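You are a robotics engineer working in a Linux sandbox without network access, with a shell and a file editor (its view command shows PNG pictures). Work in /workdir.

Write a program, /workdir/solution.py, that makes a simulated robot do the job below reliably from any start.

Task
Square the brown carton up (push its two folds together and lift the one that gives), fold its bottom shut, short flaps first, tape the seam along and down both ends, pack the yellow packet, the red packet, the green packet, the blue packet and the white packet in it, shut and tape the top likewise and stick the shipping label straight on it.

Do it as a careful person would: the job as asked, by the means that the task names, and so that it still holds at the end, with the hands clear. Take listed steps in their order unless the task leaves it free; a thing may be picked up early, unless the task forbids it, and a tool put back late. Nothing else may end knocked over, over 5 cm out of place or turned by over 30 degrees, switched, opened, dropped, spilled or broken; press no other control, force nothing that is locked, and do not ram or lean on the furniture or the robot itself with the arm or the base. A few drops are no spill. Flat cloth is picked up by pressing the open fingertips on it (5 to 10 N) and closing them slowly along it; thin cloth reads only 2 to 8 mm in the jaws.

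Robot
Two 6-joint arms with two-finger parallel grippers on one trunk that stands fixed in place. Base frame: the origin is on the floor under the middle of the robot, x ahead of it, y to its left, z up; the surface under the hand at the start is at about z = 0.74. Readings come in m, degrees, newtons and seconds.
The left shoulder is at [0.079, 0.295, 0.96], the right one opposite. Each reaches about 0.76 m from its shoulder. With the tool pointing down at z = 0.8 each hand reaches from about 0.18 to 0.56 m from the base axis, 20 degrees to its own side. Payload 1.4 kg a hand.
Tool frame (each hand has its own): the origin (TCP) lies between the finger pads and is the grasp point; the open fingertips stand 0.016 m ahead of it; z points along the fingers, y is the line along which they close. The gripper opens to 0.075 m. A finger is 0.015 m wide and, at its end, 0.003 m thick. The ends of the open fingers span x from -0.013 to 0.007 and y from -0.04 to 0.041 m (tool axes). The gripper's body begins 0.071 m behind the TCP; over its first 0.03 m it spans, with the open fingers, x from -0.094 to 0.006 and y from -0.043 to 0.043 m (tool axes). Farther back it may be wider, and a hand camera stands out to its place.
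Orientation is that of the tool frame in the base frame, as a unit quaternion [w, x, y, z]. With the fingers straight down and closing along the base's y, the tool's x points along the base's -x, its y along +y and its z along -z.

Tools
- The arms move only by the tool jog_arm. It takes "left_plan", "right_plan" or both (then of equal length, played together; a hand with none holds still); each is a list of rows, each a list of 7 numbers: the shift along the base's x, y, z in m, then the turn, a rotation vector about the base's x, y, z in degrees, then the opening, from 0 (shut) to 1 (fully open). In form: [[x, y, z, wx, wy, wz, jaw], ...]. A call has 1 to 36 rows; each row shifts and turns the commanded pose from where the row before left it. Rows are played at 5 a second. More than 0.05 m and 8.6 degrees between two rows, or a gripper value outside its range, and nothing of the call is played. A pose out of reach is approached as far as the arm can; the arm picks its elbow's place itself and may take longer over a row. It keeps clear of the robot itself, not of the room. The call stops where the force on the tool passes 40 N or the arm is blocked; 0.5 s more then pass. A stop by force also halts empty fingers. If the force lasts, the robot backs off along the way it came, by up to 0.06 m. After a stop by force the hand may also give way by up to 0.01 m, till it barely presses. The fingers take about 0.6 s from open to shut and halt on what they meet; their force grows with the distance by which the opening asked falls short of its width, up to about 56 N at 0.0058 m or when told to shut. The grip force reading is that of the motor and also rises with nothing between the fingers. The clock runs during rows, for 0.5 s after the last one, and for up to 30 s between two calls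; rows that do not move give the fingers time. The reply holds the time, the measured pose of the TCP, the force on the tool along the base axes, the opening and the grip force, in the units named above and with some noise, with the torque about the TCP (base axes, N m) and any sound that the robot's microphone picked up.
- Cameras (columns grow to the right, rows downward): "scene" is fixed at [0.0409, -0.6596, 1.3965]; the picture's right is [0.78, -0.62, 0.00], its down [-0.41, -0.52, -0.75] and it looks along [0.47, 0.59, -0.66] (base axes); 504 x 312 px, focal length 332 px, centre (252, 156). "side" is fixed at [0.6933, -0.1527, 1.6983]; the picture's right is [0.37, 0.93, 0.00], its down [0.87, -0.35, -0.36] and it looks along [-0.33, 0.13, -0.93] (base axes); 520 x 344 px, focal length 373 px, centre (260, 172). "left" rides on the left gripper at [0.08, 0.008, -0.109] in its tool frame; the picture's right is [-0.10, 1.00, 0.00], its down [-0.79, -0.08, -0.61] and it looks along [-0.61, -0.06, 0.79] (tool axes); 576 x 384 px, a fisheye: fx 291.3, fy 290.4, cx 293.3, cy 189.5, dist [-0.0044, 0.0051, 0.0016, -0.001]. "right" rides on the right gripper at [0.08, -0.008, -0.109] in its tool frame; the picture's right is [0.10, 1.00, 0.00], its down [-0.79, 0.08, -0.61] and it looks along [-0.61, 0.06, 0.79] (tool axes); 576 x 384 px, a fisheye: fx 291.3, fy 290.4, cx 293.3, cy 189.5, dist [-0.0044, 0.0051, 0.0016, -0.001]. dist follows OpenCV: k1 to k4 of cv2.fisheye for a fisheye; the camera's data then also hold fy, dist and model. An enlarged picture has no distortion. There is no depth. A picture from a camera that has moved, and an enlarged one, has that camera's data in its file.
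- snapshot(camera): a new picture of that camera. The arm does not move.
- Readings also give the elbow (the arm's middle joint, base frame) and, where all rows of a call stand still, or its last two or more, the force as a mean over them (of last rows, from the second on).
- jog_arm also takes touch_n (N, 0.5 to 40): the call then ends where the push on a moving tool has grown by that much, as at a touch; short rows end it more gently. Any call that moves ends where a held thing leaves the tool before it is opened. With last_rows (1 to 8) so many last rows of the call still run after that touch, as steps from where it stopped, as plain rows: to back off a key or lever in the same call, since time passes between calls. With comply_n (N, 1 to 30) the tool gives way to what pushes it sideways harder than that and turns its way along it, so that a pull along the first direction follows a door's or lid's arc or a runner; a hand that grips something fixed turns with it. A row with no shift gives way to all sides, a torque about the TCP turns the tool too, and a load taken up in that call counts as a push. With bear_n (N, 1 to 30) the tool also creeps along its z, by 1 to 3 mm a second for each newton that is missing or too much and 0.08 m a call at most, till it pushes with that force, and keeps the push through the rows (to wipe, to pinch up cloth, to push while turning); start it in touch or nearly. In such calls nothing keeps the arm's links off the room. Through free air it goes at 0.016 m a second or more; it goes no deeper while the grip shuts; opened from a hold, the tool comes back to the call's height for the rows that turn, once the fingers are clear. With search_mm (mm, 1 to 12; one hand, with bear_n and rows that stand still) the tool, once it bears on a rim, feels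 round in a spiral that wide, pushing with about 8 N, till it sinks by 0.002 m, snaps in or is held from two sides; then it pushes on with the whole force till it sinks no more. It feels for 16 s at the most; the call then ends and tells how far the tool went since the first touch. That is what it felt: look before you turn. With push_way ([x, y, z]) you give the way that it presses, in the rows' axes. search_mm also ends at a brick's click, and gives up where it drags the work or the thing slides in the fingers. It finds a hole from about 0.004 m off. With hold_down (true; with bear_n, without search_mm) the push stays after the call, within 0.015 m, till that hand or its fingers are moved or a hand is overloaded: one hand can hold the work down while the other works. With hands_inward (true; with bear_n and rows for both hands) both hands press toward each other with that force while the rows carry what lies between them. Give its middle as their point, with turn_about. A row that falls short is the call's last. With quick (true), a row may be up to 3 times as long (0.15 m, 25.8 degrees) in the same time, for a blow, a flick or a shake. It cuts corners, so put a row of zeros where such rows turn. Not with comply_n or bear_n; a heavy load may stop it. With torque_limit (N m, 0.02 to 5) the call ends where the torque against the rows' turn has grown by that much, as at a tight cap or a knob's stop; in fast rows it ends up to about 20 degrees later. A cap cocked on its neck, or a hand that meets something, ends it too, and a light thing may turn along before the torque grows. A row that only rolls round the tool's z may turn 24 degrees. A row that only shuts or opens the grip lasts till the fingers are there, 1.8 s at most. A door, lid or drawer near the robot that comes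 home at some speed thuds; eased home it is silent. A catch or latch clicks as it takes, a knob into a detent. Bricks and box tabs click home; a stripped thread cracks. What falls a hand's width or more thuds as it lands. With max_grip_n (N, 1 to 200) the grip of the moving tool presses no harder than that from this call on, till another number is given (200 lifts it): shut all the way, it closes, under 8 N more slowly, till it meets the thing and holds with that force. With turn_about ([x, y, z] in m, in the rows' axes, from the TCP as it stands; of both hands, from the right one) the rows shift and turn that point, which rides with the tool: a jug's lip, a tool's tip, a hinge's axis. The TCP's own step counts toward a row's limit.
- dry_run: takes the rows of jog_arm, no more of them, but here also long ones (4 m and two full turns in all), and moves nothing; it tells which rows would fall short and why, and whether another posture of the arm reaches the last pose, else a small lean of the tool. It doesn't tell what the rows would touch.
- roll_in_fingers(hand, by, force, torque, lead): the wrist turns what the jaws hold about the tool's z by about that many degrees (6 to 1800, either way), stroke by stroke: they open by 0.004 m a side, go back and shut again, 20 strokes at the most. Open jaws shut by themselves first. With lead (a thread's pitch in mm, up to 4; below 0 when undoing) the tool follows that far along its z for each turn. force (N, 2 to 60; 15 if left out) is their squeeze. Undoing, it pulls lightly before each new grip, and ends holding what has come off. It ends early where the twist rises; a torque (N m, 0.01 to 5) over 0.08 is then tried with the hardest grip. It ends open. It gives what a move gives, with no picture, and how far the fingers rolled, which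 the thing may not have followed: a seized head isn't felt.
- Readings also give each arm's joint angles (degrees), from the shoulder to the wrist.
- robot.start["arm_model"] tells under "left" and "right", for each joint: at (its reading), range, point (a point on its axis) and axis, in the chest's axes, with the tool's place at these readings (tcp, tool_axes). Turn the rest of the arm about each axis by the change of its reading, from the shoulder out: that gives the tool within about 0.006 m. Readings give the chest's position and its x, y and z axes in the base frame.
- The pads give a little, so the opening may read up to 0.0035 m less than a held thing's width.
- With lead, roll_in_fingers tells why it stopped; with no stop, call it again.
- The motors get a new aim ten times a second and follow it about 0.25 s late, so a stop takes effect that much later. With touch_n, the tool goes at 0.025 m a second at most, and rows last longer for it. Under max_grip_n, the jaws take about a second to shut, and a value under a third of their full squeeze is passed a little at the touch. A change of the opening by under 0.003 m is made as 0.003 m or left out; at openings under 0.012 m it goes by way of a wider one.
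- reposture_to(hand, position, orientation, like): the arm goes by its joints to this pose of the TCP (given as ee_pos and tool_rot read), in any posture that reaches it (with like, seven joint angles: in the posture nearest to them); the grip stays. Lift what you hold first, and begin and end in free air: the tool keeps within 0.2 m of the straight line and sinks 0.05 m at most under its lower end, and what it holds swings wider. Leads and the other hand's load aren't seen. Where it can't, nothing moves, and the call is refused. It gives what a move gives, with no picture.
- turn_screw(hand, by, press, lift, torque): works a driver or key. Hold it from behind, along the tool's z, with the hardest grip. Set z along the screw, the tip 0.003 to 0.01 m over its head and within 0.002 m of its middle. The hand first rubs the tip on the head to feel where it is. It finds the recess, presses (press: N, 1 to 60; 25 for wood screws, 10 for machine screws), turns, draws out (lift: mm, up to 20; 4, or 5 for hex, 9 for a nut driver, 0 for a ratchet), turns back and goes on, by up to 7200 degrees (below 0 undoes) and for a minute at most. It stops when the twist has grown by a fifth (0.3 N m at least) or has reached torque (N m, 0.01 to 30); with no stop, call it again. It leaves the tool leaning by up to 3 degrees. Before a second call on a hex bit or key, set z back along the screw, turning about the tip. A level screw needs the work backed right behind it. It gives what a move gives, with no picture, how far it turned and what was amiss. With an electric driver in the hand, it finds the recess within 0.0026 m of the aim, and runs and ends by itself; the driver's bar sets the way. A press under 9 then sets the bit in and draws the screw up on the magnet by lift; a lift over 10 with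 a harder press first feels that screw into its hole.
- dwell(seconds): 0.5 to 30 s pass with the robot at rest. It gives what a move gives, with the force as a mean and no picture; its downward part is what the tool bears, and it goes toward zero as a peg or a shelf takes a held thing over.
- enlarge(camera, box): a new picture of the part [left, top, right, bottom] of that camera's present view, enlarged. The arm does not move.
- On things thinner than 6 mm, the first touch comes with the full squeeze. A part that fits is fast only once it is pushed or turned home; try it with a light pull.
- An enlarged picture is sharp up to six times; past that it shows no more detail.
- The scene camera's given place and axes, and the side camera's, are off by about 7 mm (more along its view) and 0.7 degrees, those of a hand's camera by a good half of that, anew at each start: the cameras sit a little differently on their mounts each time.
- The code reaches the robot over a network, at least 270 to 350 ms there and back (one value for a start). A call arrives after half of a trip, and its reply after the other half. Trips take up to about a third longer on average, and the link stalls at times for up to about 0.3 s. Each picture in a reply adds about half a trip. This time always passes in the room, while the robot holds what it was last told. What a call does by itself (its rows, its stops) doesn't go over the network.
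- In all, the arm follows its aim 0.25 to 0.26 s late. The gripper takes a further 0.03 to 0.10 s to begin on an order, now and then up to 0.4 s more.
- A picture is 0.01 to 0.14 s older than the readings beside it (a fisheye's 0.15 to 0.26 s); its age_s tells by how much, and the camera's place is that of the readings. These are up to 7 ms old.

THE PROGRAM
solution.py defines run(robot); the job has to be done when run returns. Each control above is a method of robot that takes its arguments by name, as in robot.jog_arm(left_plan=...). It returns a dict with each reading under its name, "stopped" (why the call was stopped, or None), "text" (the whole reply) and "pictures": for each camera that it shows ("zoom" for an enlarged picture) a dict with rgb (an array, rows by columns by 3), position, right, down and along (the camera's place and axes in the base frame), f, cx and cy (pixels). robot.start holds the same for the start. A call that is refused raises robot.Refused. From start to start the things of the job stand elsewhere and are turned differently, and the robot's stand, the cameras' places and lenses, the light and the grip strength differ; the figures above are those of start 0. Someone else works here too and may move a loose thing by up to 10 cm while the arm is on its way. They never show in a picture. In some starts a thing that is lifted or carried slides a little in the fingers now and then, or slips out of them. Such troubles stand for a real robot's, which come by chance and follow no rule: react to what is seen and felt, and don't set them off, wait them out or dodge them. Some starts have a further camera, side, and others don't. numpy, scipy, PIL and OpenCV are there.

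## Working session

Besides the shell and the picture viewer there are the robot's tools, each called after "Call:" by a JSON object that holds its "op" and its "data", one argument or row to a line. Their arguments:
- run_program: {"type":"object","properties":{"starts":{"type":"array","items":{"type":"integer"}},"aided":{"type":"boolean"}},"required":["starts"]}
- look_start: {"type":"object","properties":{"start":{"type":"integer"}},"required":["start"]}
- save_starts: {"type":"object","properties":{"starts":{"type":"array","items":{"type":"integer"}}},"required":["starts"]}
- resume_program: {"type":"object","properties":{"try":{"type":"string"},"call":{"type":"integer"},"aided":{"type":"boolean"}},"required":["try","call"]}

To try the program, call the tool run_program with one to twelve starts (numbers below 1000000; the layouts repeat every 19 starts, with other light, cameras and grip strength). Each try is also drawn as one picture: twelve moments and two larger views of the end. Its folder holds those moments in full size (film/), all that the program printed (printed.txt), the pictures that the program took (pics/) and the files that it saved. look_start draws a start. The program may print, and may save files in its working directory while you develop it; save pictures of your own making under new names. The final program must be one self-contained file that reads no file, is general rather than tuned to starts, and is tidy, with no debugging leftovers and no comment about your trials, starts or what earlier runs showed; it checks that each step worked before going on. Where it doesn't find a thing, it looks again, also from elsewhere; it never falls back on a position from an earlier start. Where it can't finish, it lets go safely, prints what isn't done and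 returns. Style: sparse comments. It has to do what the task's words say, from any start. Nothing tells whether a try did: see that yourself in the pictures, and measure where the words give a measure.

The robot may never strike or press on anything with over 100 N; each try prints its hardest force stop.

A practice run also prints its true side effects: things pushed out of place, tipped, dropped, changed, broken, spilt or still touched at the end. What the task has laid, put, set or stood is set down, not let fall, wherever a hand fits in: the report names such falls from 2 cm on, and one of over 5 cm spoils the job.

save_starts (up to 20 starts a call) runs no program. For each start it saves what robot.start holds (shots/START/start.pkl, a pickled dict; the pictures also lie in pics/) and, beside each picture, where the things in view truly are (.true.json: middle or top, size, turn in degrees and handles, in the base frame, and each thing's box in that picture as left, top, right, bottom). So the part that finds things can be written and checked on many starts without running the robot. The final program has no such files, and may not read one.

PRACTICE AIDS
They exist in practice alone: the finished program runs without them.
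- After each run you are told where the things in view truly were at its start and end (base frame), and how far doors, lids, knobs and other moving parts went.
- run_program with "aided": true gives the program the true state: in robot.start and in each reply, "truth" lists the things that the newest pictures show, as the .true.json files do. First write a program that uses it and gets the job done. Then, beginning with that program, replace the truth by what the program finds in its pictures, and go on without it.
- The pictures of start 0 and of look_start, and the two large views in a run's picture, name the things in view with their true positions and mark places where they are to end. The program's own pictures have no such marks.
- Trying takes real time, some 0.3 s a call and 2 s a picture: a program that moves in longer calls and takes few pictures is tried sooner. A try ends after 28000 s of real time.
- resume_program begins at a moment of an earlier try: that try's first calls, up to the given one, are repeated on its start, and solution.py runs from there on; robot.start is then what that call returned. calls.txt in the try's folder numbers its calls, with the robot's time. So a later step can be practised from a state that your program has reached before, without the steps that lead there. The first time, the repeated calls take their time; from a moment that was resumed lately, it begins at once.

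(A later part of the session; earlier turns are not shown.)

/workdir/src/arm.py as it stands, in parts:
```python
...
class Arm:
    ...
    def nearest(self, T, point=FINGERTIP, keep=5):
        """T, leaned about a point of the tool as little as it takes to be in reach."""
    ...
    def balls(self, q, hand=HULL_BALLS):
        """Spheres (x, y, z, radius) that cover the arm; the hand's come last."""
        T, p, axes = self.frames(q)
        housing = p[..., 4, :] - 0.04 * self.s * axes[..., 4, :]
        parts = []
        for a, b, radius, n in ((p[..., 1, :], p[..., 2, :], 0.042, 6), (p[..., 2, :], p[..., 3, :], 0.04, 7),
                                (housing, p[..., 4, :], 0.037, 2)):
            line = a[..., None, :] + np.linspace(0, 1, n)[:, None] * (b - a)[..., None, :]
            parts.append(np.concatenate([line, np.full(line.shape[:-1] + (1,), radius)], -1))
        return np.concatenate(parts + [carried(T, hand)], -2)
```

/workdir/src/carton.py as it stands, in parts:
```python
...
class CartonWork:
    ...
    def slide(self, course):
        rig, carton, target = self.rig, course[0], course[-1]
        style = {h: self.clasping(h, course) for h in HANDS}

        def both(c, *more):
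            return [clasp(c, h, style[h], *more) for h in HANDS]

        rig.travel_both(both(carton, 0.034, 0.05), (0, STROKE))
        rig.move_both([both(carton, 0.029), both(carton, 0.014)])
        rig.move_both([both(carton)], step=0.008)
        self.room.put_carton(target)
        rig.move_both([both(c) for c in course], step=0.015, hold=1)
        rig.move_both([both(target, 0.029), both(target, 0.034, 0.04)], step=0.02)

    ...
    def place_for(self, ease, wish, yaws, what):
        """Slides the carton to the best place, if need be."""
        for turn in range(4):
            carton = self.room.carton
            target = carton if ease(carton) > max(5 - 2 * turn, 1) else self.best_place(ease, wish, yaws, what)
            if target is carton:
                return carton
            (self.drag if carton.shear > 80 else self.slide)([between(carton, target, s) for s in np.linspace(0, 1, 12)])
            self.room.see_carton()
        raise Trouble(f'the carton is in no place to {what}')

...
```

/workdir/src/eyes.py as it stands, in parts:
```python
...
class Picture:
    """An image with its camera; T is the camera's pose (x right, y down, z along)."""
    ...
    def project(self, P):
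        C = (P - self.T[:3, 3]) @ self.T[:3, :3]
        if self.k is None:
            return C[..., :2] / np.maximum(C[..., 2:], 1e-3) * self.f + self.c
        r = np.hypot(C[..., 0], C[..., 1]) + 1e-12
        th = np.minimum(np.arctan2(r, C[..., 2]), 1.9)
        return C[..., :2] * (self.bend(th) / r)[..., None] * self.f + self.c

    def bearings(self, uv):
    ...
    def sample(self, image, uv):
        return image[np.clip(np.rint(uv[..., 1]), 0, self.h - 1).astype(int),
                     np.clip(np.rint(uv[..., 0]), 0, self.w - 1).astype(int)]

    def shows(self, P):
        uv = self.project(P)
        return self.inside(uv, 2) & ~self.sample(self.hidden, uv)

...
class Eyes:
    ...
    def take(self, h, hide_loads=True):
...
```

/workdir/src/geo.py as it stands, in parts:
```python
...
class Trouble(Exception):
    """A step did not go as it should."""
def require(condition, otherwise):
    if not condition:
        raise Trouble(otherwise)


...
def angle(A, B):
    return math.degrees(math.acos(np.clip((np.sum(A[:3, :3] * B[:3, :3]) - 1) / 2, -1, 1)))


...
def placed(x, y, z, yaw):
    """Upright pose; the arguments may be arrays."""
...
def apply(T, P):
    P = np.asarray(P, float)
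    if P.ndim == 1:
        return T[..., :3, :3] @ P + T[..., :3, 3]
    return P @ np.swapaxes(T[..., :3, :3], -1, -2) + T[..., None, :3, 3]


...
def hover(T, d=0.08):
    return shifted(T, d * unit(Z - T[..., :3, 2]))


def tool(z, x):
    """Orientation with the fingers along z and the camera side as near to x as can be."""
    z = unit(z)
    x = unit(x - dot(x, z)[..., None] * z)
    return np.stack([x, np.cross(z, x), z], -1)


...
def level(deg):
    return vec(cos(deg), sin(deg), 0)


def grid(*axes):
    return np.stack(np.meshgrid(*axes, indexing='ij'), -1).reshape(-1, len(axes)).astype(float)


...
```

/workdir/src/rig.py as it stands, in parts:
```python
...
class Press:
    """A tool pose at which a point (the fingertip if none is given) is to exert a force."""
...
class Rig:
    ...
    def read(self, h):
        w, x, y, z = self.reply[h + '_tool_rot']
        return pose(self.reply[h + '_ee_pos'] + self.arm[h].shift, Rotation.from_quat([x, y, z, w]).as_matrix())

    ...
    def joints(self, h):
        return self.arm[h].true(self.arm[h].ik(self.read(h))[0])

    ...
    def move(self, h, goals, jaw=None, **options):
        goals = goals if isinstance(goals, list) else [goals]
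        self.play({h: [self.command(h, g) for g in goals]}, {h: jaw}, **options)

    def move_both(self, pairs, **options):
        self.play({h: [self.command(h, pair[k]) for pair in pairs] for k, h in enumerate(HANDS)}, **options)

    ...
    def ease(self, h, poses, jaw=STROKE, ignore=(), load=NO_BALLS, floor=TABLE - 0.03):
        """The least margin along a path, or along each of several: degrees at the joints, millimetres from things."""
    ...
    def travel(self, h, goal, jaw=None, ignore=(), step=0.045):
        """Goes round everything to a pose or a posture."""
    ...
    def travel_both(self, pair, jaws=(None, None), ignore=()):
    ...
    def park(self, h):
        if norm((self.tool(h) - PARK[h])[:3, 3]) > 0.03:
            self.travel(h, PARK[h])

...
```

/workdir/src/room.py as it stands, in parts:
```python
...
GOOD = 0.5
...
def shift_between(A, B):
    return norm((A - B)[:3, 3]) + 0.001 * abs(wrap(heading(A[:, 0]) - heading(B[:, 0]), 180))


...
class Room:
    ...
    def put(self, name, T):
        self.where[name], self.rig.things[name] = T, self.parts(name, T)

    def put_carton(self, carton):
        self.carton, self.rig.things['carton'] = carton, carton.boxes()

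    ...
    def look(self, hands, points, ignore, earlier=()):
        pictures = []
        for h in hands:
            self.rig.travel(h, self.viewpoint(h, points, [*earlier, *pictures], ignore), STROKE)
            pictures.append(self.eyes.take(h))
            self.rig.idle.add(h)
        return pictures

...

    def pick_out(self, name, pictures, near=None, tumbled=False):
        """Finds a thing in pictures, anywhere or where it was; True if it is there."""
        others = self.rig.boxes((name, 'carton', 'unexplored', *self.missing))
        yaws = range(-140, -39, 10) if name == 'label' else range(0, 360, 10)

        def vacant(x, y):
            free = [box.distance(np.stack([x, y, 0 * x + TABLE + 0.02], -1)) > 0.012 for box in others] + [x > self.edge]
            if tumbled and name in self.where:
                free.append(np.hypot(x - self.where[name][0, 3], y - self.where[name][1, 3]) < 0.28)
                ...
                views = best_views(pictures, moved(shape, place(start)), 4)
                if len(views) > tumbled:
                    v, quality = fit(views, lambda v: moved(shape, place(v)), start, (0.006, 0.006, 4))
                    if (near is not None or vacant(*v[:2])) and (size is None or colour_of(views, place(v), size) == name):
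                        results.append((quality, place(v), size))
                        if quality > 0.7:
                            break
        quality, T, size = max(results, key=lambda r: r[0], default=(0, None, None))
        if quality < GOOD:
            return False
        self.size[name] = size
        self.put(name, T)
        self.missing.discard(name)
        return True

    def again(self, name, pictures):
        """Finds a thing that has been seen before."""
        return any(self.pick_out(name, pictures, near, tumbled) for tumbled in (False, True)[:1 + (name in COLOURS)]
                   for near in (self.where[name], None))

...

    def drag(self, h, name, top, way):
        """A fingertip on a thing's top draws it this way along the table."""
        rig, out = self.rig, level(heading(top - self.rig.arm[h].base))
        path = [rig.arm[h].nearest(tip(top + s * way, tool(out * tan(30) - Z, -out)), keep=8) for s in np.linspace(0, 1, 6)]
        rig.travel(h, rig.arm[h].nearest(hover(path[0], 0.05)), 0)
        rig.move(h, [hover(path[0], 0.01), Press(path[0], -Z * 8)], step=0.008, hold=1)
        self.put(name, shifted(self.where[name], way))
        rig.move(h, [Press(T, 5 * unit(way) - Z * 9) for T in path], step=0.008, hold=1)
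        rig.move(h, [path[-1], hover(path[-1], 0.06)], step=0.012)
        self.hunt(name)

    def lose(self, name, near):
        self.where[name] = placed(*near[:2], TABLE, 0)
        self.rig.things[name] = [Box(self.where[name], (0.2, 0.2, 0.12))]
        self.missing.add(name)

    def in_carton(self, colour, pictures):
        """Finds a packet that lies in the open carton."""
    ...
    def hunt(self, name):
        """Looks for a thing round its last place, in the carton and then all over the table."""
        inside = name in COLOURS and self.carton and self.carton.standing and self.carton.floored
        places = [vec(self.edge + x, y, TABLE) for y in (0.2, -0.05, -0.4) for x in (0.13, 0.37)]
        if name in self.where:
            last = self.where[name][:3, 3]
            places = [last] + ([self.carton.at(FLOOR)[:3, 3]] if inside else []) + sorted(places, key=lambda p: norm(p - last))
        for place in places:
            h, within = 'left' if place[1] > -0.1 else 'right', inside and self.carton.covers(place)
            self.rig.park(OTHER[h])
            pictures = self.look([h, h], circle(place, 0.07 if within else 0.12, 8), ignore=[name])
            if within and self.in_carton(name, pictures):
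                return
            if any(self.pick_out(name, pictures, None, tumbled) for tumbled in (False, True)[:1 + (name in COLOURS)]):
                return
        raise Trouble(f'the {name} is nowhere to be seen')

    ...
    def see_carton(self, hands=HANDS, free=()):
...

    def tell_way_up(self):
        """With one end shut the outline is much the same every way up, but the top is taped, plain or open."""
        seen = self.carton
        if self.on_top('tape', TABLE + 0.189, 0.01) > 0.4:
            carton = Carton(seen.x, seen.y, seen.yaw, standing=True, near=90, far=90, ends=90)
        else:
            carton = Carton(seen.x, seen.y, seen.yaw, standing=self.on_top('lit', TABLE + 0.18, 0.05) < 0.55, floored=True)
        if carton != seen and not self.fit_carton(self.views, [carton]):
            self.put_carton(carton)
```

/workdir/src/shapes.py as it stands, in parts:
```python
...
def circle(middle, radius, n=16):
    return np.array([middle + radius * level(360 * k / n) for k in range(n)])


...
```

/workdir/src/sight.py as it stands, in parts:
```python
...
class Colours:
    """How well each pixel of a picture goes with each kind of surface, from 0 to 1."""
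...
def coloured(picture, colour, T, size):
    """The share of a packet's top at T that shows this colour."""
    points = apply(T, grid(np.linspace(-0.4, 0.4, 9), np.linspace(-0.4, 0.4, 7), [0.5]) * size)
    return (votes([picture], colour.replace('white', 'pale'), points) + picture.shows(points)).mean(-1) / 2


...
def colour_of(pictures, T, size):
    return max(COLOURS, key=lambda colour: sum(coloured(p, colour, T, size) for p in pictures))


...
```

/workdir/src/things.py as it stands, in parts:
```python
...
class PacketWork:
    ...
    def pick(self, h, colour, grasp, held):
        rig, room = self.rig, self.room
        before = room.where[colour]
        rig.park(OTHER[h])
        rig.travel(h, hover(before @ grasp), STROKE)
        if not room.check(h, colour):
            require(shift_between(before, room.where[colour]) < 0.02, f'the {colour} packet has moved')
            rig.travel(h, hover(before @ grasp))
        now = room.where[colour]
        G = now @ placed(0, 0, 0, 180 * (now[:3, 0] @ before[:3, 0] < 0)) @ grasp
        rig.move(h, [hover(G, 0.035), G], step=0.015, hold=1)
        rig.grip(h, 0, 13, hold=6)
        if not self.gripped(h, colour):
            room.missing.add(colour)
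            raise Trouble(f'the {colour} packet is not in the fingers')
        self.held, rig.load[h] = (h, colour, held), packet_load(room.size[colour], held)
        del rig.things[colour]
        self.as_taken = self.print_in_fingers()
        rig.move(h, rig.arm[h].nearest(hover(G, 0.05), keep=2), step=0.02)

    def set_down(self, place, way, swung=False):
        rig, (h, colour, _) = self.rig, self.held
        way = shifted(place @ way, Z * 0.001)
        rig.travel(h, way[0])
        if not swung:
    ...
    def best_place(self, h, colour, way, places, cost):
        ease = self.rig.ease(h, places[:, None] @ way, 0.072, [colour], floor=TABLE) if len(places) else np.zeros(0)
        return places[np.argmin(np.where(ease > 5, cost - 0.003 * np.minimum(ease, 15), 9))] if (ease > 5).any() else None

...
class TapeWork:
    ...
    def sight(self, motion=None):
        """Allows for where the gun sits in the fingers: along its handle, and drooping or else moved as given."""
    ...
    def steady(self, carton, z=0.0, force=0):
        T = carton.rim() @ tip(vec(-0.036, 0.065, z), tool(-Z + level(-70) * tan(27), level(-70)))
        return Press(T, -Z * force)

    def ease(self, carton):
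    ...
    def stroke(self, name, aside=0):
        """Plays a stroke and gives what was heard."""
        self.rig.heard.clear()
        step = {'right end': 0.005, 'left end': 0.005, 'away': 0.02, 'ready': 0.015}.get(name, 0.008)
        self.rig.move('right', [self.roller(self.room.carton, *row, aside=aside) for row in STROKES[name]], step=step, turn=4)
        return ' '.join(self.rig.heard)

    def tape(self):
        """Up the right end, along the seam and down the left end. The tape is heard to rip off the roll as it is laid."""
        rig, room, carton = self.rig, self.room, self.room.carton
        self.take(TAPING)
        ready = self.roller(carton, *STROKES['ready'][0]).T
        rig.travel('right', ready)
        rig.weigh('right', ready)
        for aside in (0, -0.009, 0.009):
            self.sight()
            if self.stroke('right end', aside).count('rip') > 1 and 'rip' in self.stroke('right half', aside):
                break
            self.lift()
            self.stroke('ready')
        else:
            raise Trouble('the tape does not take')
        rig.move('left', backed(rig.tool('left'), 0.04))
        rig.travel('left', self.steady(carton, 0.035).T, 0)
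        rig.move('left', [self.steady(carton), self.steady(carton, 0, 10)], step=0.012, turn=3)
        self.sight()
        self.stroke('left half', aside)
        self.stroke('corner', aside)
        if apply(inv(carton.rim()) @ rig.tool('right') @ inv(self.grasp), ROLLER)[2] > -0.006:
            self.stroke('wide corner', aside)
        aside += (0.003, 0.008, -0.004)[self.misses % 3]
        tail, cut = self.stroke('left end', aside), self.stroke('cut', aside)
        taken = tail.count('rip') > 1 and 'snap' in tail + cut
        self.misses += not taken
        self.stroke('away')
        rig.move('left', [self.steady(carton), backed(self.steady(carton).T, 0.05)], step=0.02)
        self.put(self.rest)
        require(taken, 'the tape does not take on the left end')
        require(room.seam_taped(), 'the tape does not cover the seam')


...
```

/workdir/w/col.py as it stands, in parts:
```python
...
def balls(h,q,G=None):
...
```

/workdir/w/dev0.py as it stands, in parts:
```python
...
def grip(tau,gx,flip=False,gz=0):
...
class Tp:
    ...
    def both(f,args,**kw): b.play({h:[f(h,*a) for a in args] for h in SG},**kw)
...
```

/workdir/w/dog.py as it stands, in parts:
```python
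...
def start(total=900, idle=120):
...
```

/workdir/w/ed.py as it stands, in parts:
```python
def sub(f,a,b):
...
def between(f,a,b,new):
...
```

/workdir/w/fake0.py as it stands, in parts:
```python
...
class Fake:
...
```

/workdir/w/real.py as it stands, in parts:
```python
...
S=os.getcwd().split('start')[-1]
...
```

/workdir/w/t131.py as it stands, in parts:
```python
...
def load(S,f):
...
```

```bash
cd /workdir/w; ls ../shots | head -30; cat > t133.py <<'E'
from t110 import *
ims=[]
for n in (0,1,2,3,4,5):
    try: S=pickle.load(open('/workdir/shots/%d/start.pkl'%n,'rb'))
    except Exception as e: print(e); continue
    F=Fake(0); F.start=S; rig=Rig(F)
    for cam in('scene',):
        p=Picture(cam,S['pictures'][cam]); im=cv2.resize(p.rgb,None,fx=4,fy=4,interpolation=cv2.INTER_CUBIC)
        for h in HANDS:
            B=rig.arm[h].balls(rig.joints(h))
            for b in B[12:15]:
                uv=p.project(b[:3]); r=b[3]/((b[:3]-p.T[:3,3])@p.T[:3,2])*p.f[0]
                cv2.circle(im,tuple(int(4*x+1.5) for x in uv),int(4*r),(0,255,0),1)
        uv=(4*p.project(rig.arm['right'].balls(rig.joints('right'))[14,:3])).astype(int)
        im=np.pad(im,((200,200),(200,200),(0,0))); ims.append(im[uv[1]:uv[1]+400,uv[0]:uv[0]+400])
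cv2.imwrite('/tmp/a.png',np.vstack([np.hstack(ims[:3]),np.hstack(ims[3:6])])[...,::-1])
E
python3 t133.py
```

```text
0
1
10
100
101
102
103
104
105
106
107
108
109
11
110
111
112
113
114
115
116
117
118
119
12
13
14
15
16
17
```

View /tmp/a.png

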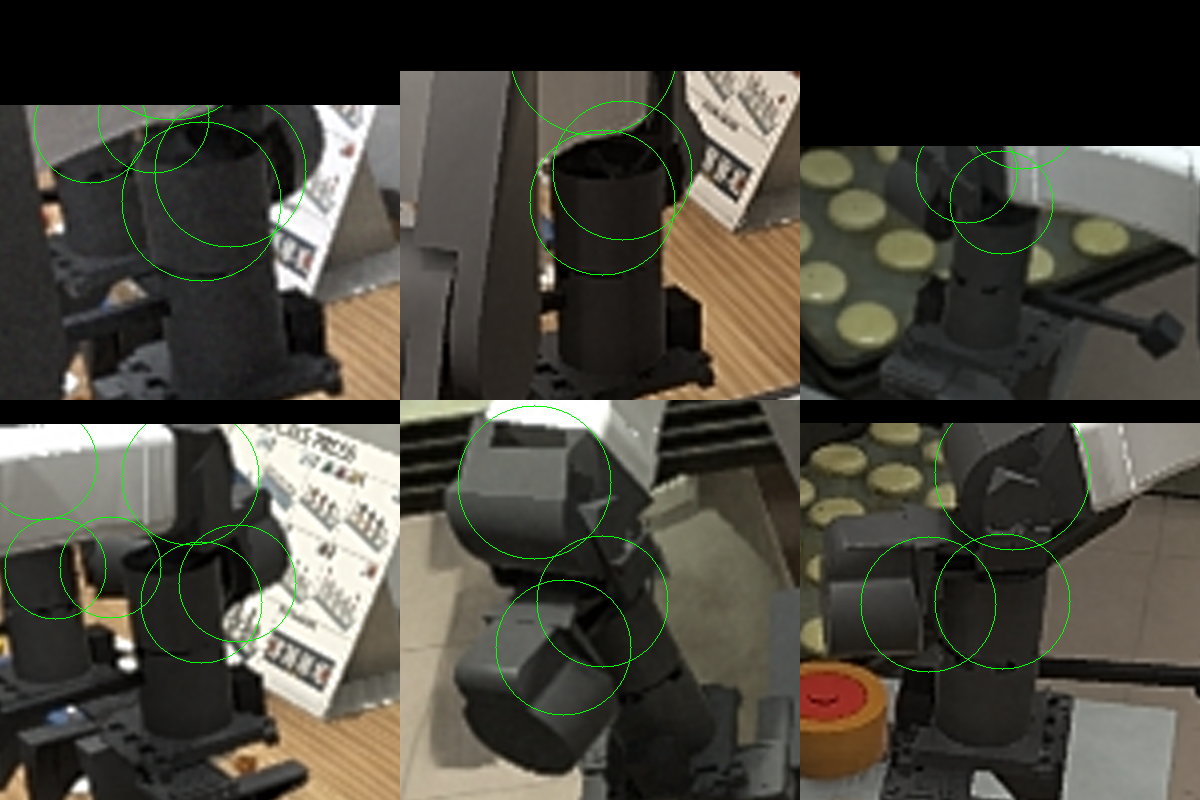

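```bash
cd /workdir; for s in 57 58 59 60 63 64 65 66 68 72 73; do echo "-- $s"; awk '/== step 14/,/== step 17/' runs/114_start$s/log.txt | grep -E ' fit |== step|!!' | sed -E 's/ (lW|bW|rW|bB|fB|lB|rB|lT|rT|fT|bT)=[-0-9]+//g; s/ cpu.*//; s/ tilt90//; s/fit True //' | cut -c1-110 | head -14; done; sed -n 330,455p src/carton.py | grep -n -A14 'def ease'
```

```text
-- 57
== step 14 folding the top call 828 t1463
  #840 q0.75 (0.452 -0.183 -38 sh0 SF e7 n-0 f3) err[4 0 1] dyaw1.0
  #856 q0.87 (0.453 -0.182 -38 sh0 SF e60 n-0 f3) err[4 0 1] dyaw0.7
  #874 q0.75 (0.446 -0.160 -41 sh0 SF e60 n-0 f3) err[3 0 1] dyaw0.0
  #897 q0.92 (0.459 -0.169 -41 sh0 SF e90 n90 f3) err[ 4 -2  1] dyaw0.4
  #918 q0.86 (0.460 -0.173 -42 sh0 SF e90 n90 f90) err[ 3 -2  1] dyaw0.3
== step 15 taping the top call 921 t1651
  #987 q0.93 (0.471 -0.178 -40 sh0 SF e90 n90 f90) err[ 3 -1  1] dyaw1.2
== step 16 sticking the label on call 990 t1791
  #1030 q0.84 (0.473 -0.178 -39 sh0 SF e90 n90 f90) err[ 5 -1  1] dyaw2.0
== step 17 putting the tape gun back call 1050 t1903
-- 58
== step 14 folding the top call 754 t1415
  #766 q0.81 (0.436 -0.174 -40 sh0 SF e4 n3 f1) err[3 1 1] dyaw0.9
  #782 q0.86 (0.435 -0.173 -40 sh0 SF e60 n3 f1) err[2 1 1] dyaw0.6
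  #805 q0.91 (0.450 -0.179 -40 sh0 SF e90 n90 f1) err[3 2 1] dyaw0.8
  #832 q0.92 (0.452 -0.182 -41 sh0 SF e90 n90 f90) err[3 2 1] dyaw0.6
== step 15 taping the top call 835 t1578
  #895 q0.86 (0.463 -0.188 -39 sh0 SF e90 n90 f90) err[1 2 1] dyaw0.7
== step 16 sticking the label on call 898 t1714
  #938 q0.82 (0.465 -0.188 -40 sh0 SF e90 n90 f90) err[5 1 1] dyaw-0.3
== step 17 putting the tape gun back call 958 t1828
-- 59
== step 14 folding the top call 726 t1340
  #738 q0.78 (0.438 -0.174 -39 sh0 SF e0 n0 f0) err[6 3 1] dyaw1.6
  #748 q0.72 (0.436 -0.172 -41 sh0 SF e60 n0 f0) err[4 4 1] dyaw-0.2
  #771 q0.93 (0.455 -0.182 -41 sh0 SF e90 n90 f0) err[7 2 1] dyaw0.5
  #786 q0.85 (0.453 -0.183 -42 sh0 SF e90 n90 f90) err[3 3 1] dyaw-0.3
== step 15 taping the top call 789 t1483
  #861 q0.77 (0.463 -0.187 -41 sh0 SF e90 n90 f90) err[3 4 1] dyaw-0.2
== step 16 sticking the label on call 864 t1630
  #911 q0.83 (0.466 -0.189 -41 sh0 SF e90 n90 f90) err[6 2 1] dyaw0.2
== step 17 putting the tape gun back call 931 t1750
-- 60
== step 14 folding the top call 760 t1336
  #772 q0.64 (0.439 -0.175 -41 sh0 SF e1 n1 f7) err[ 6 -1  1] dyaw0.1
  #794 q0.51 (0.440 -0.174 -40 sh0 SF e60 n1 f7) err[6 0 1] dyaw0.8
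  #817 q0.81 (0.455 -0.183 -41 sh0 SF e90 n90 f7) err[ 4 -3  1] dyaw0.6
  #844 q0.84 (0.455 -0.183 -42 sh0 SF e90 n90 f90) err[ 2 -3  1] dyaw-0.2
== step 15 taping the top call 847 t1513
  #913 q0.84 (0.466 -0.192 -42 sh0 SF e90 n90 f90) err[ 5 -3  1] dyaw0.5
== step 16 sticking the label on call 916 t1653
  #963 q0.85 (0.466 -0.195 -42 sh0 SF e90 n90 f90) err[ 4 -6  1] dyaw0.3
== step 17 putting the tape gun back call 983 t1769
-- 63
== step 14 folding the top call 776 t1390
  #788 q0.86 (0.428 -0.173 -41 sh0 SF e1 n1 f1) err[ 2 -3  1] dyaw0.6
  #804 q0.80 (0.428 -0.173 -42 sh0 SF e60 n1 f1) err[ 3 -3  1] dyaw0.1
  #827 q0.92 (0.449 -0.180 -40 sh0 SF e90 n90 f1) err[ 6 -2  1] dyaw0.8
  #842 q0.88 (0.444 -0.184 -43 sh0 SF e90 n90 f90) err[ 0 -2  1] dyaw-0.6
== step 15 taping the top call 845 t1548
!! TROUBLE taping the top : stopped in row 5 (right hand): the held thing left the tool; the commanded pose is
  #875 q0.93 (0.447 -0.186 -42 sh0 SF e90 n56 f51) err[ 3 -4  1] dyaw0.1
  #900 q0.79 (0.445 -0.184 -42 sh0 SF e90 n56 f51) err[ 1 -2  1] dyaw-0.2
  #912 q0.91 (0.455 -0.157 -33 sh0 SF e90 n56 f51) err[ 2 -3  1] dyaw0.1
  #924 q0.90 (0.457 -0.157 -32 sh0 SF e90 n90 f51) err[ 4 -2  1] dyaw1.0
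  #933 q0.88 (0.451 -0.155 -33 sh0 SF e90 n90 f90) err[-2  0  1] dyaw0.1
  #993 q0.90 (0.461 -0.161 -32 sh0 SF e90 n90 f90) err[ 2 -3  1] dyaw-0.3
== step 16 sticking the label on call 996 t1831
-- 64
== step 14 folding the top call 688 t1266
  #700 q0.81 (0.444 -0.176 -40 sh0 SF e2 n2 f2) err[ 7 -7  1] dyaw0.8
  #720 q0.82 (0.442 -0.175 -41 sh0 SF e60 n2 f2) err[ 5 -6  1] dyaw-0.2
  #738 q0.93 (0.428 -0.172 -46 sh0 SF e60 n2 f2) err[ 6 -5  1] dyaw0.1
  #756 q0.75 (0.425 -0.173 -47 sh0 SF e60 n2 f2) err[ 4 -5  1] dyaw0.4
  #774 q0.82 (0.425 -0.174 -47 sh0 SF e60 n2 f2) err[ 4 -6  1] dyaw0.0
  #792 q0.86 (0.429 -0.175 -46 sh0 SF e60 n2 f2) err[ 8 -7  1] dyaw1.1
!! TROUBLE folding the top : the carton is in no place to tape it ['fold:73', 'place_for:270'] call 792
  #808 q0.86 (0.427 -0.174 -47 sh0 SF e61 n0 f2) err[ 6 -6  1] dyaw0.2
  #820 q0.80 (0.428 -0.175 -47 sh0 SF e61 n0 f2) err[ 8 -7  1] dyaw0.2
  #836 q0.87 (0.424 -0.174 -47 sh0 SF e60 n0 f2) err[ 3 -7  1] dyaw0.0
  #860 q0.82 (0.427 -0.174 -47 sh0 SF e60 n0 f2) err[ 7 -7  1] dyaw0.2
  #884 q0.86 (0.426 -0.176 -47 sh0 SF e60 n0 f2) err[ 5 -7  1] dyaw0.3
  #902 q0.80 (0.427 -0.174 -47 sh0 SF e60 n0 f2) err[ 5 -5  1] dyaw0.2
-- 65
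== step 14 folding the top call 765 t1466
  #771 q0.82 (0.440 -0.173 -40 sh0 SF e0 n0 f0) err[ 6 -6  1] dyaw1.2
  #787 q0.76 (0.438 -0.172 -42 sh0 SF e60 n0 f0) err[ 4 -5  1] dyaw-0.6
  #810 q0.95 (0.456 -0.177 -42 sh0 SF e90 n90 f0) err[ 6 -5  1] dyaw0.6
  #825 q0.83 (0.453 -0.177 -46 sh0 SF e90 n90 f90) err[-1 -3  1] dyaw-0.7
== step 15 taping the top call 828 t1614
!! TROUBLE taping the top : the tape does not take on the left end ['seal:82', 'tape:413', 'require:27'] call 
  #917 q0.88 (0.464 -0.183 -44 sh0 SF e90 n88 f88) err[ 4 -6  1] dyaw1.2
  #929 q0.81 (0.465 -0.183 -45 sh0 SF e90 n88 f88) err[ 5 -6  1] dyaw0.5
  #947 q0.86 (0.462 -0.165 -40 sh0 SF e90 n88 f88) err[ 3 -4  1] dyaw-0.6
  #965 q0.83 (0.460 -0.163 -40 sh0 SF e90 n88 f88) err[ 3 -5  1] dyaw0.2
  #983 q0.87 (0.461 -0.161 -41 sh0 SF e90 n88 f88) err[ 4 -5  1] dyaw-0.6
  #1001 q0.81 (0.461 -0.161 -39 sh0 SF e90 n88 f88) err[ 4 -4  1] dyaw-0.1
!! TROUBLE taping the top : the carton is in no place to tape it ['seal:81', 'fold:73', 'place_for:270'] call 
-- 66
== step 14 folding the top call 668 t1215
  #674 q0.89 (0.436 -0.170 -40 sh0 SF e0 n0 f0) err[6 0 1] dyaw1.4
  #686 q0.87 (0.436 -0.170 -41 sh0 SF e60 n0 f0) err[5 1 1] dyaw0.4
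  #709 q0.90 (0.455 -0.176 -41 sh0 SF e90 n90 f0) err[7 2 1] dyaw1.1
  #732 q0.91 (0.455 -0.177 -44 sh0 SF e90 n90 f90) err[3 2 1] dyaw0.0
== step 15 taping the top call 735 t1359
  #801 q0.85 (0.463 -0.182 -42 sh0 SF e90 n90 f90) err[3 1 1] dyaw0.6
== step 16 sticking the label on call 804 t1497
  #844 q0.82 (0.463 -0.181 -43 sh0 SF e90 n90 f90) err[4 1 1] dyaw0.3
== step 17 putting the tape gun back call 864 t1605
-- 68
== step 14 folding the top call 727 t1383
  #739 q0.82 (0.433 -0.173 -40 sh0 SF e2 n2 f6) err[ 4 -3  1] dyaw0.8
  #755 q0.68 (0.431 -0.172 -41 sh0 SF e60 n2 f6) err[ 2 -2  1] dyaw-0.3
  #778 q0.86 (0.447 -0.180 -41 sh0 SF e90 n90 f6) err[ 4 -3  1] dyaw0.4
  #793 q0.81 (0.443 -0.181 -42 sh0 SF e90 n90 f90) err[-1 -2  1] dyaw0.5
== step 15 taping the top call 796 t1545
  #856 q0.85 (0.452 -0.185 -41 sh0 SF e90 n90 f90) err[ 0 -2  1] dyaw-0.1
== step 16 sticking the label on call 859 t1682
  #905 q0.83 (0.452 -0.186 -41 sh0 SF e90 n90 f90) err[ 1 -3  1] dyaw0.1
== step 17 putting the tape gun back call 926 t1803
-- 72
== step 14 folding the top call 776 t1484
  #788 q0.71 (0.450 -0.182 -41 sh0 SF e6 n1 f5) err[ 7 -1  1] dyaw-0.1
  #810 q0.77 (0.450 -0.183 -41 sh0 SF e60 n1 f5) err[ 5 -1  1] dyaw-0.3
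  #828 q0.68 (0.437 -0.163 -41 sh0 SF e60 n1 f5) err[ 6 -1  1] dyaw0.9
  #851 q0.83 (0.455 -0.170 -41 sh0 SF e90 n90 f5) err[7 1 1] dyaw-1.2
  #872 q0.87 (0.454 -0.173 -42 sh0 SF e90 n90 f90) err[ 4 -1  1] dyaw-0.6
== step 15 taping the top call 875 t1693
  #941 q0.88 (0.469 -0.182 -41 sh0 SF e90 n90 f90) err[ 8 -3  1] dyaw0.4
== step 16 sticking the label on call 944 t1838
  #982 q0.83 (0.430 -0.266 -45 sh0 SF e90 n90 f90) err[5 0 1] dyaw0.3
  #1011 q0.85 (0.428 -0.267 -45 sh0 SF e90 n90 f90) err[ 3 -2  1] dyaw-0.3
== step 17 putting the tape gun back call 1030 t2010
-- 73
== step 14 folding the top call 847 t1534
  #859 q0.79 (0.436 -0.176 -40 sh0 SF e8 n3 f0) err[ 4 -4  1] dyaw1.1
  #877 q0.84 (0.435 -0.176 -40 sh0 SF e60 n3 f0) err[ 3 -3  1] dyaw0.7
  #900 q0.89 (0.455 -0.178 -39 sh0 SF e90 n90 f0) err[9 2 1] dyaw2.1
  #915 q0.78 (0.453 -0.183 -42 sh0 SF e90 n90 f90) err[ 2 -1  1] dyaw0.1
== step 15 taping the top call 918 t1691
  #984 q0.89 (0.467 -0.191 -40 sh0 SF e90 n90 f90) err[ 3 -3  1] dyaw-0.2
== step 16 sticking the label on call 987 t1832
  #1033 q0.82 (0.468 -0.191 -40 sh0 SF e90 n90 f90) err[ 5 -3  1] dyaw0.4
== step 17 putting the tape gun back call 1053 t1949
22:    def ease(self, carton):
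23-        return self.rig.ease('left', [corner(carton, *where) for where in ((-1, 0), (-1, 60, 0.055), (-1, 75), (1, 74))], 0.04, ['carton'])
24-
25-    def fold_ends(self):
26-        """Both hands push the short flaps well past level. If one flap holds out, the carton slides."""
27-        rig, carton = self.rig, self.room.carton
28-
29-        def at(h, a, z, tilt):
30-            return self.finger(h, SIDE[h] * a, -0.025, z, -SIDE[h] * tilt, 15 * (h == 'right'), -Y)
31-
32-        def both(*where):
33-            return [at(h, *where) for h in HANDS]
34-
35-        def bending(h, up):
36-            force = carton.rim()[:3, :3] @ vec(-SIDE[h] * cos(up), 0, -sin(up)) * up / 28
```

```bash
cd /workdir/w; sed -n 30,48p ../src/eyes.py; cat ed.py; cat t130.py; grep -n -B1 -A10 'def packet_shape' ../src/shapes.py; cat sim.py
```

```text
    def project(self, P):
        C = (P - self.T[:3, 3]) @ self.T[:3, :3]
        if self.k is None:
            return C[..., :2] / np.maximum(C[..., 2:], 1e-3) * self.f + self.c
        r = np.hypot(C[..., 0], C[..., 1]) + 1e-12
        th = np.minimum(np.arctan2(r, C[..., 2]), 1.9)
        return C[..., :2] * (self.bend(th) / r)[..., None] * self.f + self.c

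    def bearings(self, uv):
        m = (uv - self.c) / self.f
        if self.k is None:
            return unit(np.concatenate([m, np.ones_like(m[..., :1])], -1))
        r = norm(m) + 1e-12
        th = r.copy()
        for _ in range(4):
            th += r - self.bend(th)
        return np.concatenate([m * (np.sin(th) / r)[..., None], np.cos(th)[..., None]], -1)

def sub(f,a,b):
    f='/workdir/src/'+f+'.py' if '/' not in f else f
    s=open(f).read(); assert s.count(a)==1,(f,a,s.count(a)); open(f,'w').write(s.replace(a,b))
def between(f,a,b,new):
    f='/workdir/src/'+f+'.py' if '/' not in f else f
    s=open(f).read(); i=s.index(a); j=s.index(b,i) if b else len(s); open(f,'w').write(s[:i]+new+s[j:])
from t110 import *
import room as roomm
f=sorted(glob.glob('/workdir/runs/115_start62/see*.pkl'))[-1]
pics,name,a,k,D,T=pickle.load(open(f,'rb'))
F=Fake(0); F.start=pickle.load(open('/workdir/states/62/174.9.pkl','rb'))[2]; J=Job(F); real.restore(J,D); R=J.room
f0=roomm.fit
def ff(*a,**k):
    v=f0(*a,**k); print('   fit',np.round(a[2],3),'->',v[0].round(3),'%.2f'%v[1],len(a[0])); return v
roomm.fit=ff
print(R.pick_out('blue',pics,None,True))
t=T['blue packet']; P=placed(*t['centre'],t['yaw']); sh=moved(packet_shape('blue',RESTING[1]),P)
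print(f0(pics,lambda v:moved(packet_shape('blue',RESTING[1]),placed(v[0],v[1],.765,v[2])),(*t['centre'][:2],t['yaw']),(.006,.006,4)),[(c,[round(float(coloured(p,c,P,RESTING[1])),2) for p in pics]) for c in COLOURS])
ims=[np.vstack([real.overlay(p,sh)]+[np.dstack([np.uint8(127+127*evidence(p,k))]*3) for k in('blue top',)]) for p in pics]
cv2.imwrite('/tmp/v.jpg',np.hstack(ims))
43-
44:def packet_shape(colour, size=None):
45-    """Layers of (what shows there, polygons); without a size the packet lies print up."""
46-    body = block(PACKET if size is None else size)
47-    layers = [(colour + ' top', body[:1])] + ([] if colour == 'white' else [(colour + ' side', body)])
48-    if size is None:
49-        stripe = traced(rectangle(-0.0475, 0.0475, -0.025, -0.014, 0.017), 3)
50-        layers += [('red' if colour in ('yellow', 'white') else 'white', [stripe]),
51-                   ('disc', [circle(vec(-0.03, 0.006, 0.017), 0.013)])]
52-    return layers
53-
54-
"""kinematic rehearsal of the whole job: beliefs are truth"""
from ld import *
import job, room, carton, things, geo, rig as rigm
from job import *
def gunof(n):
    T=truth2(n)
    if 'red tape gun' in T: t=T['red tape gun']; return placed(*t['centre'],t['yaw'])
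    c=T['brown carton']; p=apply(placed(*c['centre'],c['yaw']),vec(.29,0,0)); return placed(p[0]-.02,p[1]-.085,.769,4)
EDGE={4:.312,18:.316,3:.264,5:.264,10:.264,2:.216,6:.216}
def fuzz(R,r,n):
    g=np.random.default_rng(n); U=g.uniform
    R.edge=g.choice((.16,.16,.16,.21,.21,.26,.31)); R.wood=g.choice((.15,.2,.25,.3,.3,.35)); R.right_edge=R.wood-.9; o=vec(R.edge,R.wood)
    for _ in range(3000):
        r.things={}; at=lambda x,y,z,yaw:placed(o[0]+x,o[1]+y,z,yaw)
        R.put_carton(Carton(o[0]+U(.125,.24),o[1]+U(-.5,-.44),U(-100,-55) if U()<.5 else U(-95,-85),shear=87)); R.put('gun',at(U(.16,.3),U(-.79,-.75),.769,U(-14,24)))
        R.put('label',at(U(.35,.44),U(-.17,-.105),.815,U(-120,-58)))
        for c,(x,y) in zip(COLOURS,((.09,-.18),(.1,-.06),(.23,-.185),(.25,-.05),(.365,-.33))): R.put(c,at(x+U(-.05,.05),y+U(-.045,.045),.757,U(0,360) if c!='white' else U(-115,-65)))
        r.things['leaflet']=[Box(at(U(.42,.5),U(-.53,-.35),TABLE,U(-12,9))@LEAFLET_SLOPE@pose((0.15,0,-0.045)),(0.32,0.44,0.1))]
        pts={k:np.vstack([np.vstack(outline(b)) for b in B]) for k,B in r.things.items() if k!='leaflet'}
        if all(b.distance(pts[k]).min()>.002 for k in pts for k2,B in r.things.items() if k2!=k for b in B) and min(norm(R.where['white'][:2,3]-(.06,y)) for y in(.3,-.3))<.66: return
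    raise SystemExit('no layout')
def setup(n):
    seed,n=n,n%19
    f=Fake(n); J=Job(f); R=J.room; T=truth2(n); r=J.rig
    R.edge=EDGE.get(n,.16); R.put('gun',gunof(n)); R.wood={0:.3,1:.352,2:.304,3:.2,4:.296,6:.196,7:.196,8:.344,9:.3,10:.352}.get(n,round((T['shipping label']['centre'][1]+.145)/.05)*.05); R.wood=max(R.wood,.2); R.right_edge=R.wood-.9
    for c in COLOURS: t=T[c+' packet']; R.put(c,placed(*t['centre'],t['yaw']))
    t=T['shipping label']; R.put('label',placed(*t['centre'],t['yaw']))
    t=T['brown carton']; p=apply(placed(*t['centre'],t['yaw']),X*.0855); R.put_carton(Carton(p[0],p[1],t['yaw'],shear=87))
    r.things['leaflet']=[Box(placed(max(T['white packet']['centre'][0]+.06,R.edge+.43),R.wood-.49,TABLE,0)@LEAFLET_SLOPE@pose((0.15,0,-0.045)),(0.32,0.44,0.1))]; del r.things['unexplored']
    D=pickle.load(open('/workdir/states/survey%d.pkl'%n,'rb')); R.edge,R.wood,R.right_edge=(D['room'][k] for k in('edge','wood','right_edge')); r.things['leaflet']=D['rig']['things']['leaflet']; R.put('gun',D['room']['where']['gun'])
    if seed>=1000: fuzz(R,r,seed)
    R.again=R.pick_out=lambda *a:True; R.fit_carton=lambda p,g,*a:R.put_carton(g[0]) or True; J.tape.sight=lambda *a:None; r.weigh=lambda *a:None; things.fit=lambda p,f,v,s:(vec(*v),1); things.coloured=lambda *a:1; J.packets.print_in_fingers=lambda *a:np.ones(1); R.seam_taped=lambda:bool(R.see_carton()); R.hunt=lambda n:None; R.on_top=lambda k,*a:1; R.tell_way_up=lambda:None; sk=J.tape.stroke; J.tape.stroke=lambda *a,**k:sk(*a,**k)+'rip rip snap'; J.carton.squeeze=lambda a:.03; R.eyes.take=lambda h:type('P',(),dict(T=r.tool(h)@R.eyes.mount[h]))
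    r.grip0=r.grip
    def grip(h,jaw,force=None,hold=3):
        if jaw==0 and force: jaw={13:.05,200:.022}.get(force,.003)
        r.grip0(h,jaw,force,hold); return jaw
    r.grip=grip
    return f,J
def wrapfits():
    f0=carton.first_that_fits
    def f1(options,ease,enough,what):
        o=f0(options,ease,enough,what); e=ease(o)
        if e<enough: LOG.append('%s %.0f'%(what[:12],e))
        return o
    carton.first_that_fits=things.first_that_fits=f1
LOG=[]
_req=carton.require
def _r(ok,msg):
    if not any(w in msg for w in ('not flat under','does not go down')): _req(ok,msg)
carton.require=things.require=_r
if __name__=='__main__':
  import traceback; wrapfits()
  for n in map(int,sys.argv[1:]):
    f,J=setup(n); LOG.clear(); t0=time.process_time(); ts=[]
    for o,name in((J.packets,'pick'),(J.carton,'slide'),(J.carton,'drag')):
        def w(*a,g=getattr(o,name),name=name): LOG.append(a[0][0]+a[1][0].upper() if name=='pick' else name+'(%.2f %.2f %.0f)'%(a[0][-1].x,a[0][-1].y,a[0][-1].yaw)); return g(*a)
        setattr(o,name,w)
    for k,(what,step,*a) in enumerate(J.steps()[1:]):
        for turn in range(3):
            try:
                if turn: J.recover()
                step(*a); ts.append(round(f.t)); LOG.append('|'); break
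            except Trouble as e: print(n,'FAIL' if turn==2 else 'retry',what,':',e,[l.name+':%d'%l.lineno for l in traceback.extract_tb(e.__traceback__)[1:]])
        else: break
    print(n,'e%.2f w%.2f'%(J.room.edge,J.room.wood),' '.join(LOG),'t',ts[-1:], 'cpu %.0f'%(time.process_time()-t0),flush=True)
```

```bash
cd /workdir/w; grep -n 'bearings\|\.bend(' ../src/*.py; cat > /tmp/e.py <<'E'
from ed import *
between('eyes','    def bearings(self, uv):','    def ' if False else "\n\n",'')
sub('arm',"housing = p[..., 4, :] - 0.04 * self.s","housing = p[..., 4, :] - 0.06 * self.s")
sub('sight',"""    return max(COLOURS, key=lambda colour: sum(coloured(p, colour, T, size) for p in pictures))""",
"""    \"\"\"White and red also show in the print of other packets, so they count for less.\"\"\"
    weights = {'white': 1, 'red': 1.5}
    return max(COLOURS, key=lambda colour: weights.get(colour, 2.5) * sum(coloured(p, colour, T, size) for p in pictures))""")
sub('room',"def pick_out(self, name, pictures, near=None, tumbled=False):","def pick_out(self, name, pictures, near=None, tumbled=False, enough=GOOD):")
sub('room',"        if quality < GOOD:\n            return False\n        self.size","        if quality < enough:\n            return False\n        self.size")
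between('room','    def again(self, name, pictures):','    def drag(self','''    def any_way_up(self, name, pictures, *near):
        passes = ((False, 0.68), (True, GOOD), (False, GOOD)) if name in COLOURS else ((False, GOOD),)
        return any(self.pick_out(name, pictures, place, *how) for how in passes for place in (*near, None))

    def again(self, name, pictures):
        """Finds a thing that has been seen before."""
        return self.any_way_up(name, pictures, self.where[name])

    def still_there(self, name, picture, within):
        before, size = self.where[name], self.size.get(name)
        if self.pick_out(name, [picture], before) and shift_between(before, self.where[name]) < within:
            return True
        self.size[name] = size
        self.put(name, before)
        return False

    def check(self, h, name):
        """Makes sure of a thing's place with this hand's camera, from where it is or else from better places."""
        picture, before = self.eyes.take(h), self.where[name]
        if self.still_there(name, picture, 0.02):
            return True
        if not self.again(name, [picture] + self.look([h, h], circle(before[:3, 3], 0.12, 8), ignore=[name])):
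            self.lose(name, before[:3, 3])
            raise Trouble(f'the {name} is not where it was')
        return False

''')
sub('room',"""            if within and self.in_carton(name, pictures):
                return
            if any(self.pick_out(name, pictures, None, tumbled) for tumbled in (False, True)[:1 + (name in COLOURS)]):
                return
""","""            if within and self.in_carton(name, pictures) or self.any_way_up(name, pictures):
                return
""")
sub('room',"""    def tell_way_up(self):""",'''    def end_taped(self):
        """Tape on the left end wall is of a stronger colour than the card beside it."""
        wall = apply(self.see_carton().rim(), grid([-HALF_LONG], (0, -0.055, 0.055), np.linspace(-0.015, -0.042, 4)))
        picture, = self.look(['left'], wall, ())
        middle, *beside = picture.sample(cv2.blur(Colours(picture).strength, (5, 5)), picture.project(wall)).reshape(3, -1)
        return bool(picture.shows(wall).all() and (middle - np.mean(beside, 0) > 0.1).all())

    def tell_way_up(self):''')
between('things',"        before = room.where[colour]\n        rig.park(OTHER[h])","        rig.grip(h, 0, 13, hold=6)",'''        before = room.where[colour]

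        def aim():
            now = room.where[colour]
            return now @ placed(0, 0, 0, 180 * (now[:3, 0] @ before[:3, 0] < 0)) @ grasp

        rig.park(OTHER[h])
        for height in (0.08, 0.045):
            rig.travel(h, hover(aim(), height), STROKE)
            if not room.check(h, colour):
                require(shift_between(before, room.where[colour]) < 0.02, f'the {colour} packet has moved')
                rig.travel(h, hover(aim()))
                break
        G, lags = aim(), []
        for height in (0.03, 0.012):
            rig.move(h, hover(G, height), step=0.015, hold=1)
            lags.append((rig.read(h) - rig.sent[h])[2, 3])
        if lags[1] - lags[0] > 0.005 and not room.still_there(colour, room.eyes.take(h), 0.008):
            room.missing.add(colour)
            raise Trouble(f'a finger came down on the {colour} packet')
        rig.move(h, G, step=0.015, hold=1)
''')
sub('things',"""        T = carton.rim() @ tip(vec(-0.036, 0.065, z), tool(-Z + level(-70) * tan(27), level(-70)))
        return Press(T, -Z * force)""","""        T = carton.rim() @ tip(vec(-0.036, 0.065, z), tool(-Z + level(-70) * tan(27), level(-70)))
        leaned = self.rig.arm['left'].nearest(T, keep=4)
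        return Press(leaned if angle(T, leaned) < 10 else T, -Z * force)""")
sub('things',"""        for aside in (0, -0.009, 0.009):
            self.sight()
            if self.stroke('right end', aside).count('rip') > 1 and 'rip' in self.stroke('right half', aside):
                break
""","""        for aside in (0.003, 0.011, -0.005):
            self.sight()
            heard = self.stroke('right half', aside) if self.stroke('right end', aside).count('rip') > 1 else ''
            if 'rip' in heard and 'snap' not in heard:
                break
""")
between('things',"        aside += (0.003, 0.008","        self.stroke('away')","""        aside = aside / 2 + (0.0035, 0.008, -0.003)[self.misses % 3]
        tail, cut = self.stroke('left end', aside), self.stroke('cut', aside)
        rips = tail.count('rip') * ('snap' in tail + cut)
        self.misses += rips < 2
""")
sub('things',"require(taken, 'the tape","require(rips > 1 or rips and room.end_taped(), 'the tape")
between('carton',"        rig.travel_both(both(carton, 0.034, 0.05), (0, STROKE))","        rig.move_both([both(target, 0.029)","""        def pressed(c):
            force = 4 * (c.floored and c.standing) * c.at(0)[:3, 0]
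            return [Press(T, -SIDE[h] * force) for h, T in zip(HANDS, both(c))]

        rig.travel_both(both(carton, 0.034, 0.05), (0, STROKE))
        rig.move_both([both(carton, 0.029), both(carton, 0.014)])
        rig.move_both([pressed(carton)], step=0.008)
        self.room.put_carton(target)
        rig.move_both([pressed(c) for c in course], step=0.015, hold=1)
""")
between('carton','        """Slides the carton to the best place, if need be."""',"        raise Trouble(f'the carton is in no place",'''        """Slides the carton to the best place, if need be. Where it trails the soft arms, the next go aims farther."""
        short = np.zeros(3)
        for turn in range(4):
            carton = self.room.carton
            target = carton if ease(carton) > max(5 - 2 * turn, 1) else self.best_place(ease, wish, yaws, what)
            if target is carton:
                return carton
            aim = replace(target, x=target.x + short[0], y=target.y + short[1], yaw=target.yaw + short[2])
            (self.drag if carton.shear > 80 else self.slide)([between(carton, aim, s) for s in np.linspace(0, 1, 12)])
            seen, most = self.room.see_carton(), vec(0.015, 0.015, 4)
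            short = np.clip(vec(aim.x - seen.x, aim.y - seen.y, aim.yaw - seen.yaw), -most, most)
''')
E
PYTHONPATH=. python3 /tmp/e.py; sed -n 24,52p ../src/eyes.py; python3 t130.py | tail -4 | cut -c1-400; ls t12[5-9].py; cat t129.py | head -30
```

```text
../src/eyes.py:37:        return C[..., :2] * (self.bend(th) / r)[..., None] * self.f + self.c
../src/eyes.py:39:    def bearings(self, uv):
../src/eyes.py:46:            th += r - self.bend(th)
        self.k = np.array(data['dist']) if data.get('model') == 'fisheye' else None
        self.hidden = self.grey = self.state = self.colours = None

    def bend(self, th):
        t2 = th * th
        return th * (1 + t2 * (self.k[0] + t2 * (self.k[1] + t2 * (self.k[2] + t2 * self.k[3]))))

    def project(self, P):
        C = (P - self.T[:3, 3]) @ self.T[:3, :3]
        if self.k is None:
            return C[..., :2] / np.maximum(C[..., 2:], 1e-3) * self.f + self.c
        r = np.hypot(C[..., 0], C[..., 1]) + 1e-12
        th = np.minimum(np.arctan2(r, C[..., 2]), 1.9)
        return C[..., :2] * (self.bend(th) / r)[..., None] * self.f + self.c



    def inside(self, uv, border=0):
        return ((uv >= border) & (uv <= (self.w - 1 - border, self.h - 1 - border))).all(-1)

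    def sample(self, image, uv):
        return image[np.clip(np.rint(uv[..., 1]), 0, self.h - 1).astype(int),
                     np.clip(np.rint(uv[..., 0]), 0, self.w - 1).astype(int)]

    def shows(self, P):
        uv = self.project(P)
        return self.inside(uv, 2) & ~self.sample(self.hidden, uv)

    def from_above(self, image, corner, shape, res):
   fit [  0.392   0.12  100.   ] -> [ 0.397  0.12  95.131] 0.70 3
   fit [ 0.668  0.104 60.   ] -> [ 0.715  0.078 69.677] 0.32 2
True
(array([  0.3965,   0.12  , -85.0436]), 0.7008811235427856) [('yellow', [0.0, 0.0, 0.0]), ('red', [0.0, 0.0, 0.0]), ('green', [0.0, 0.0, 0.0]), ('blue', [0.39, 0.33, 0.35]), ('white', [0.49, 0.51, 0.51])]
t125.py
t126.pycat: t129.py: No such file or directory
```

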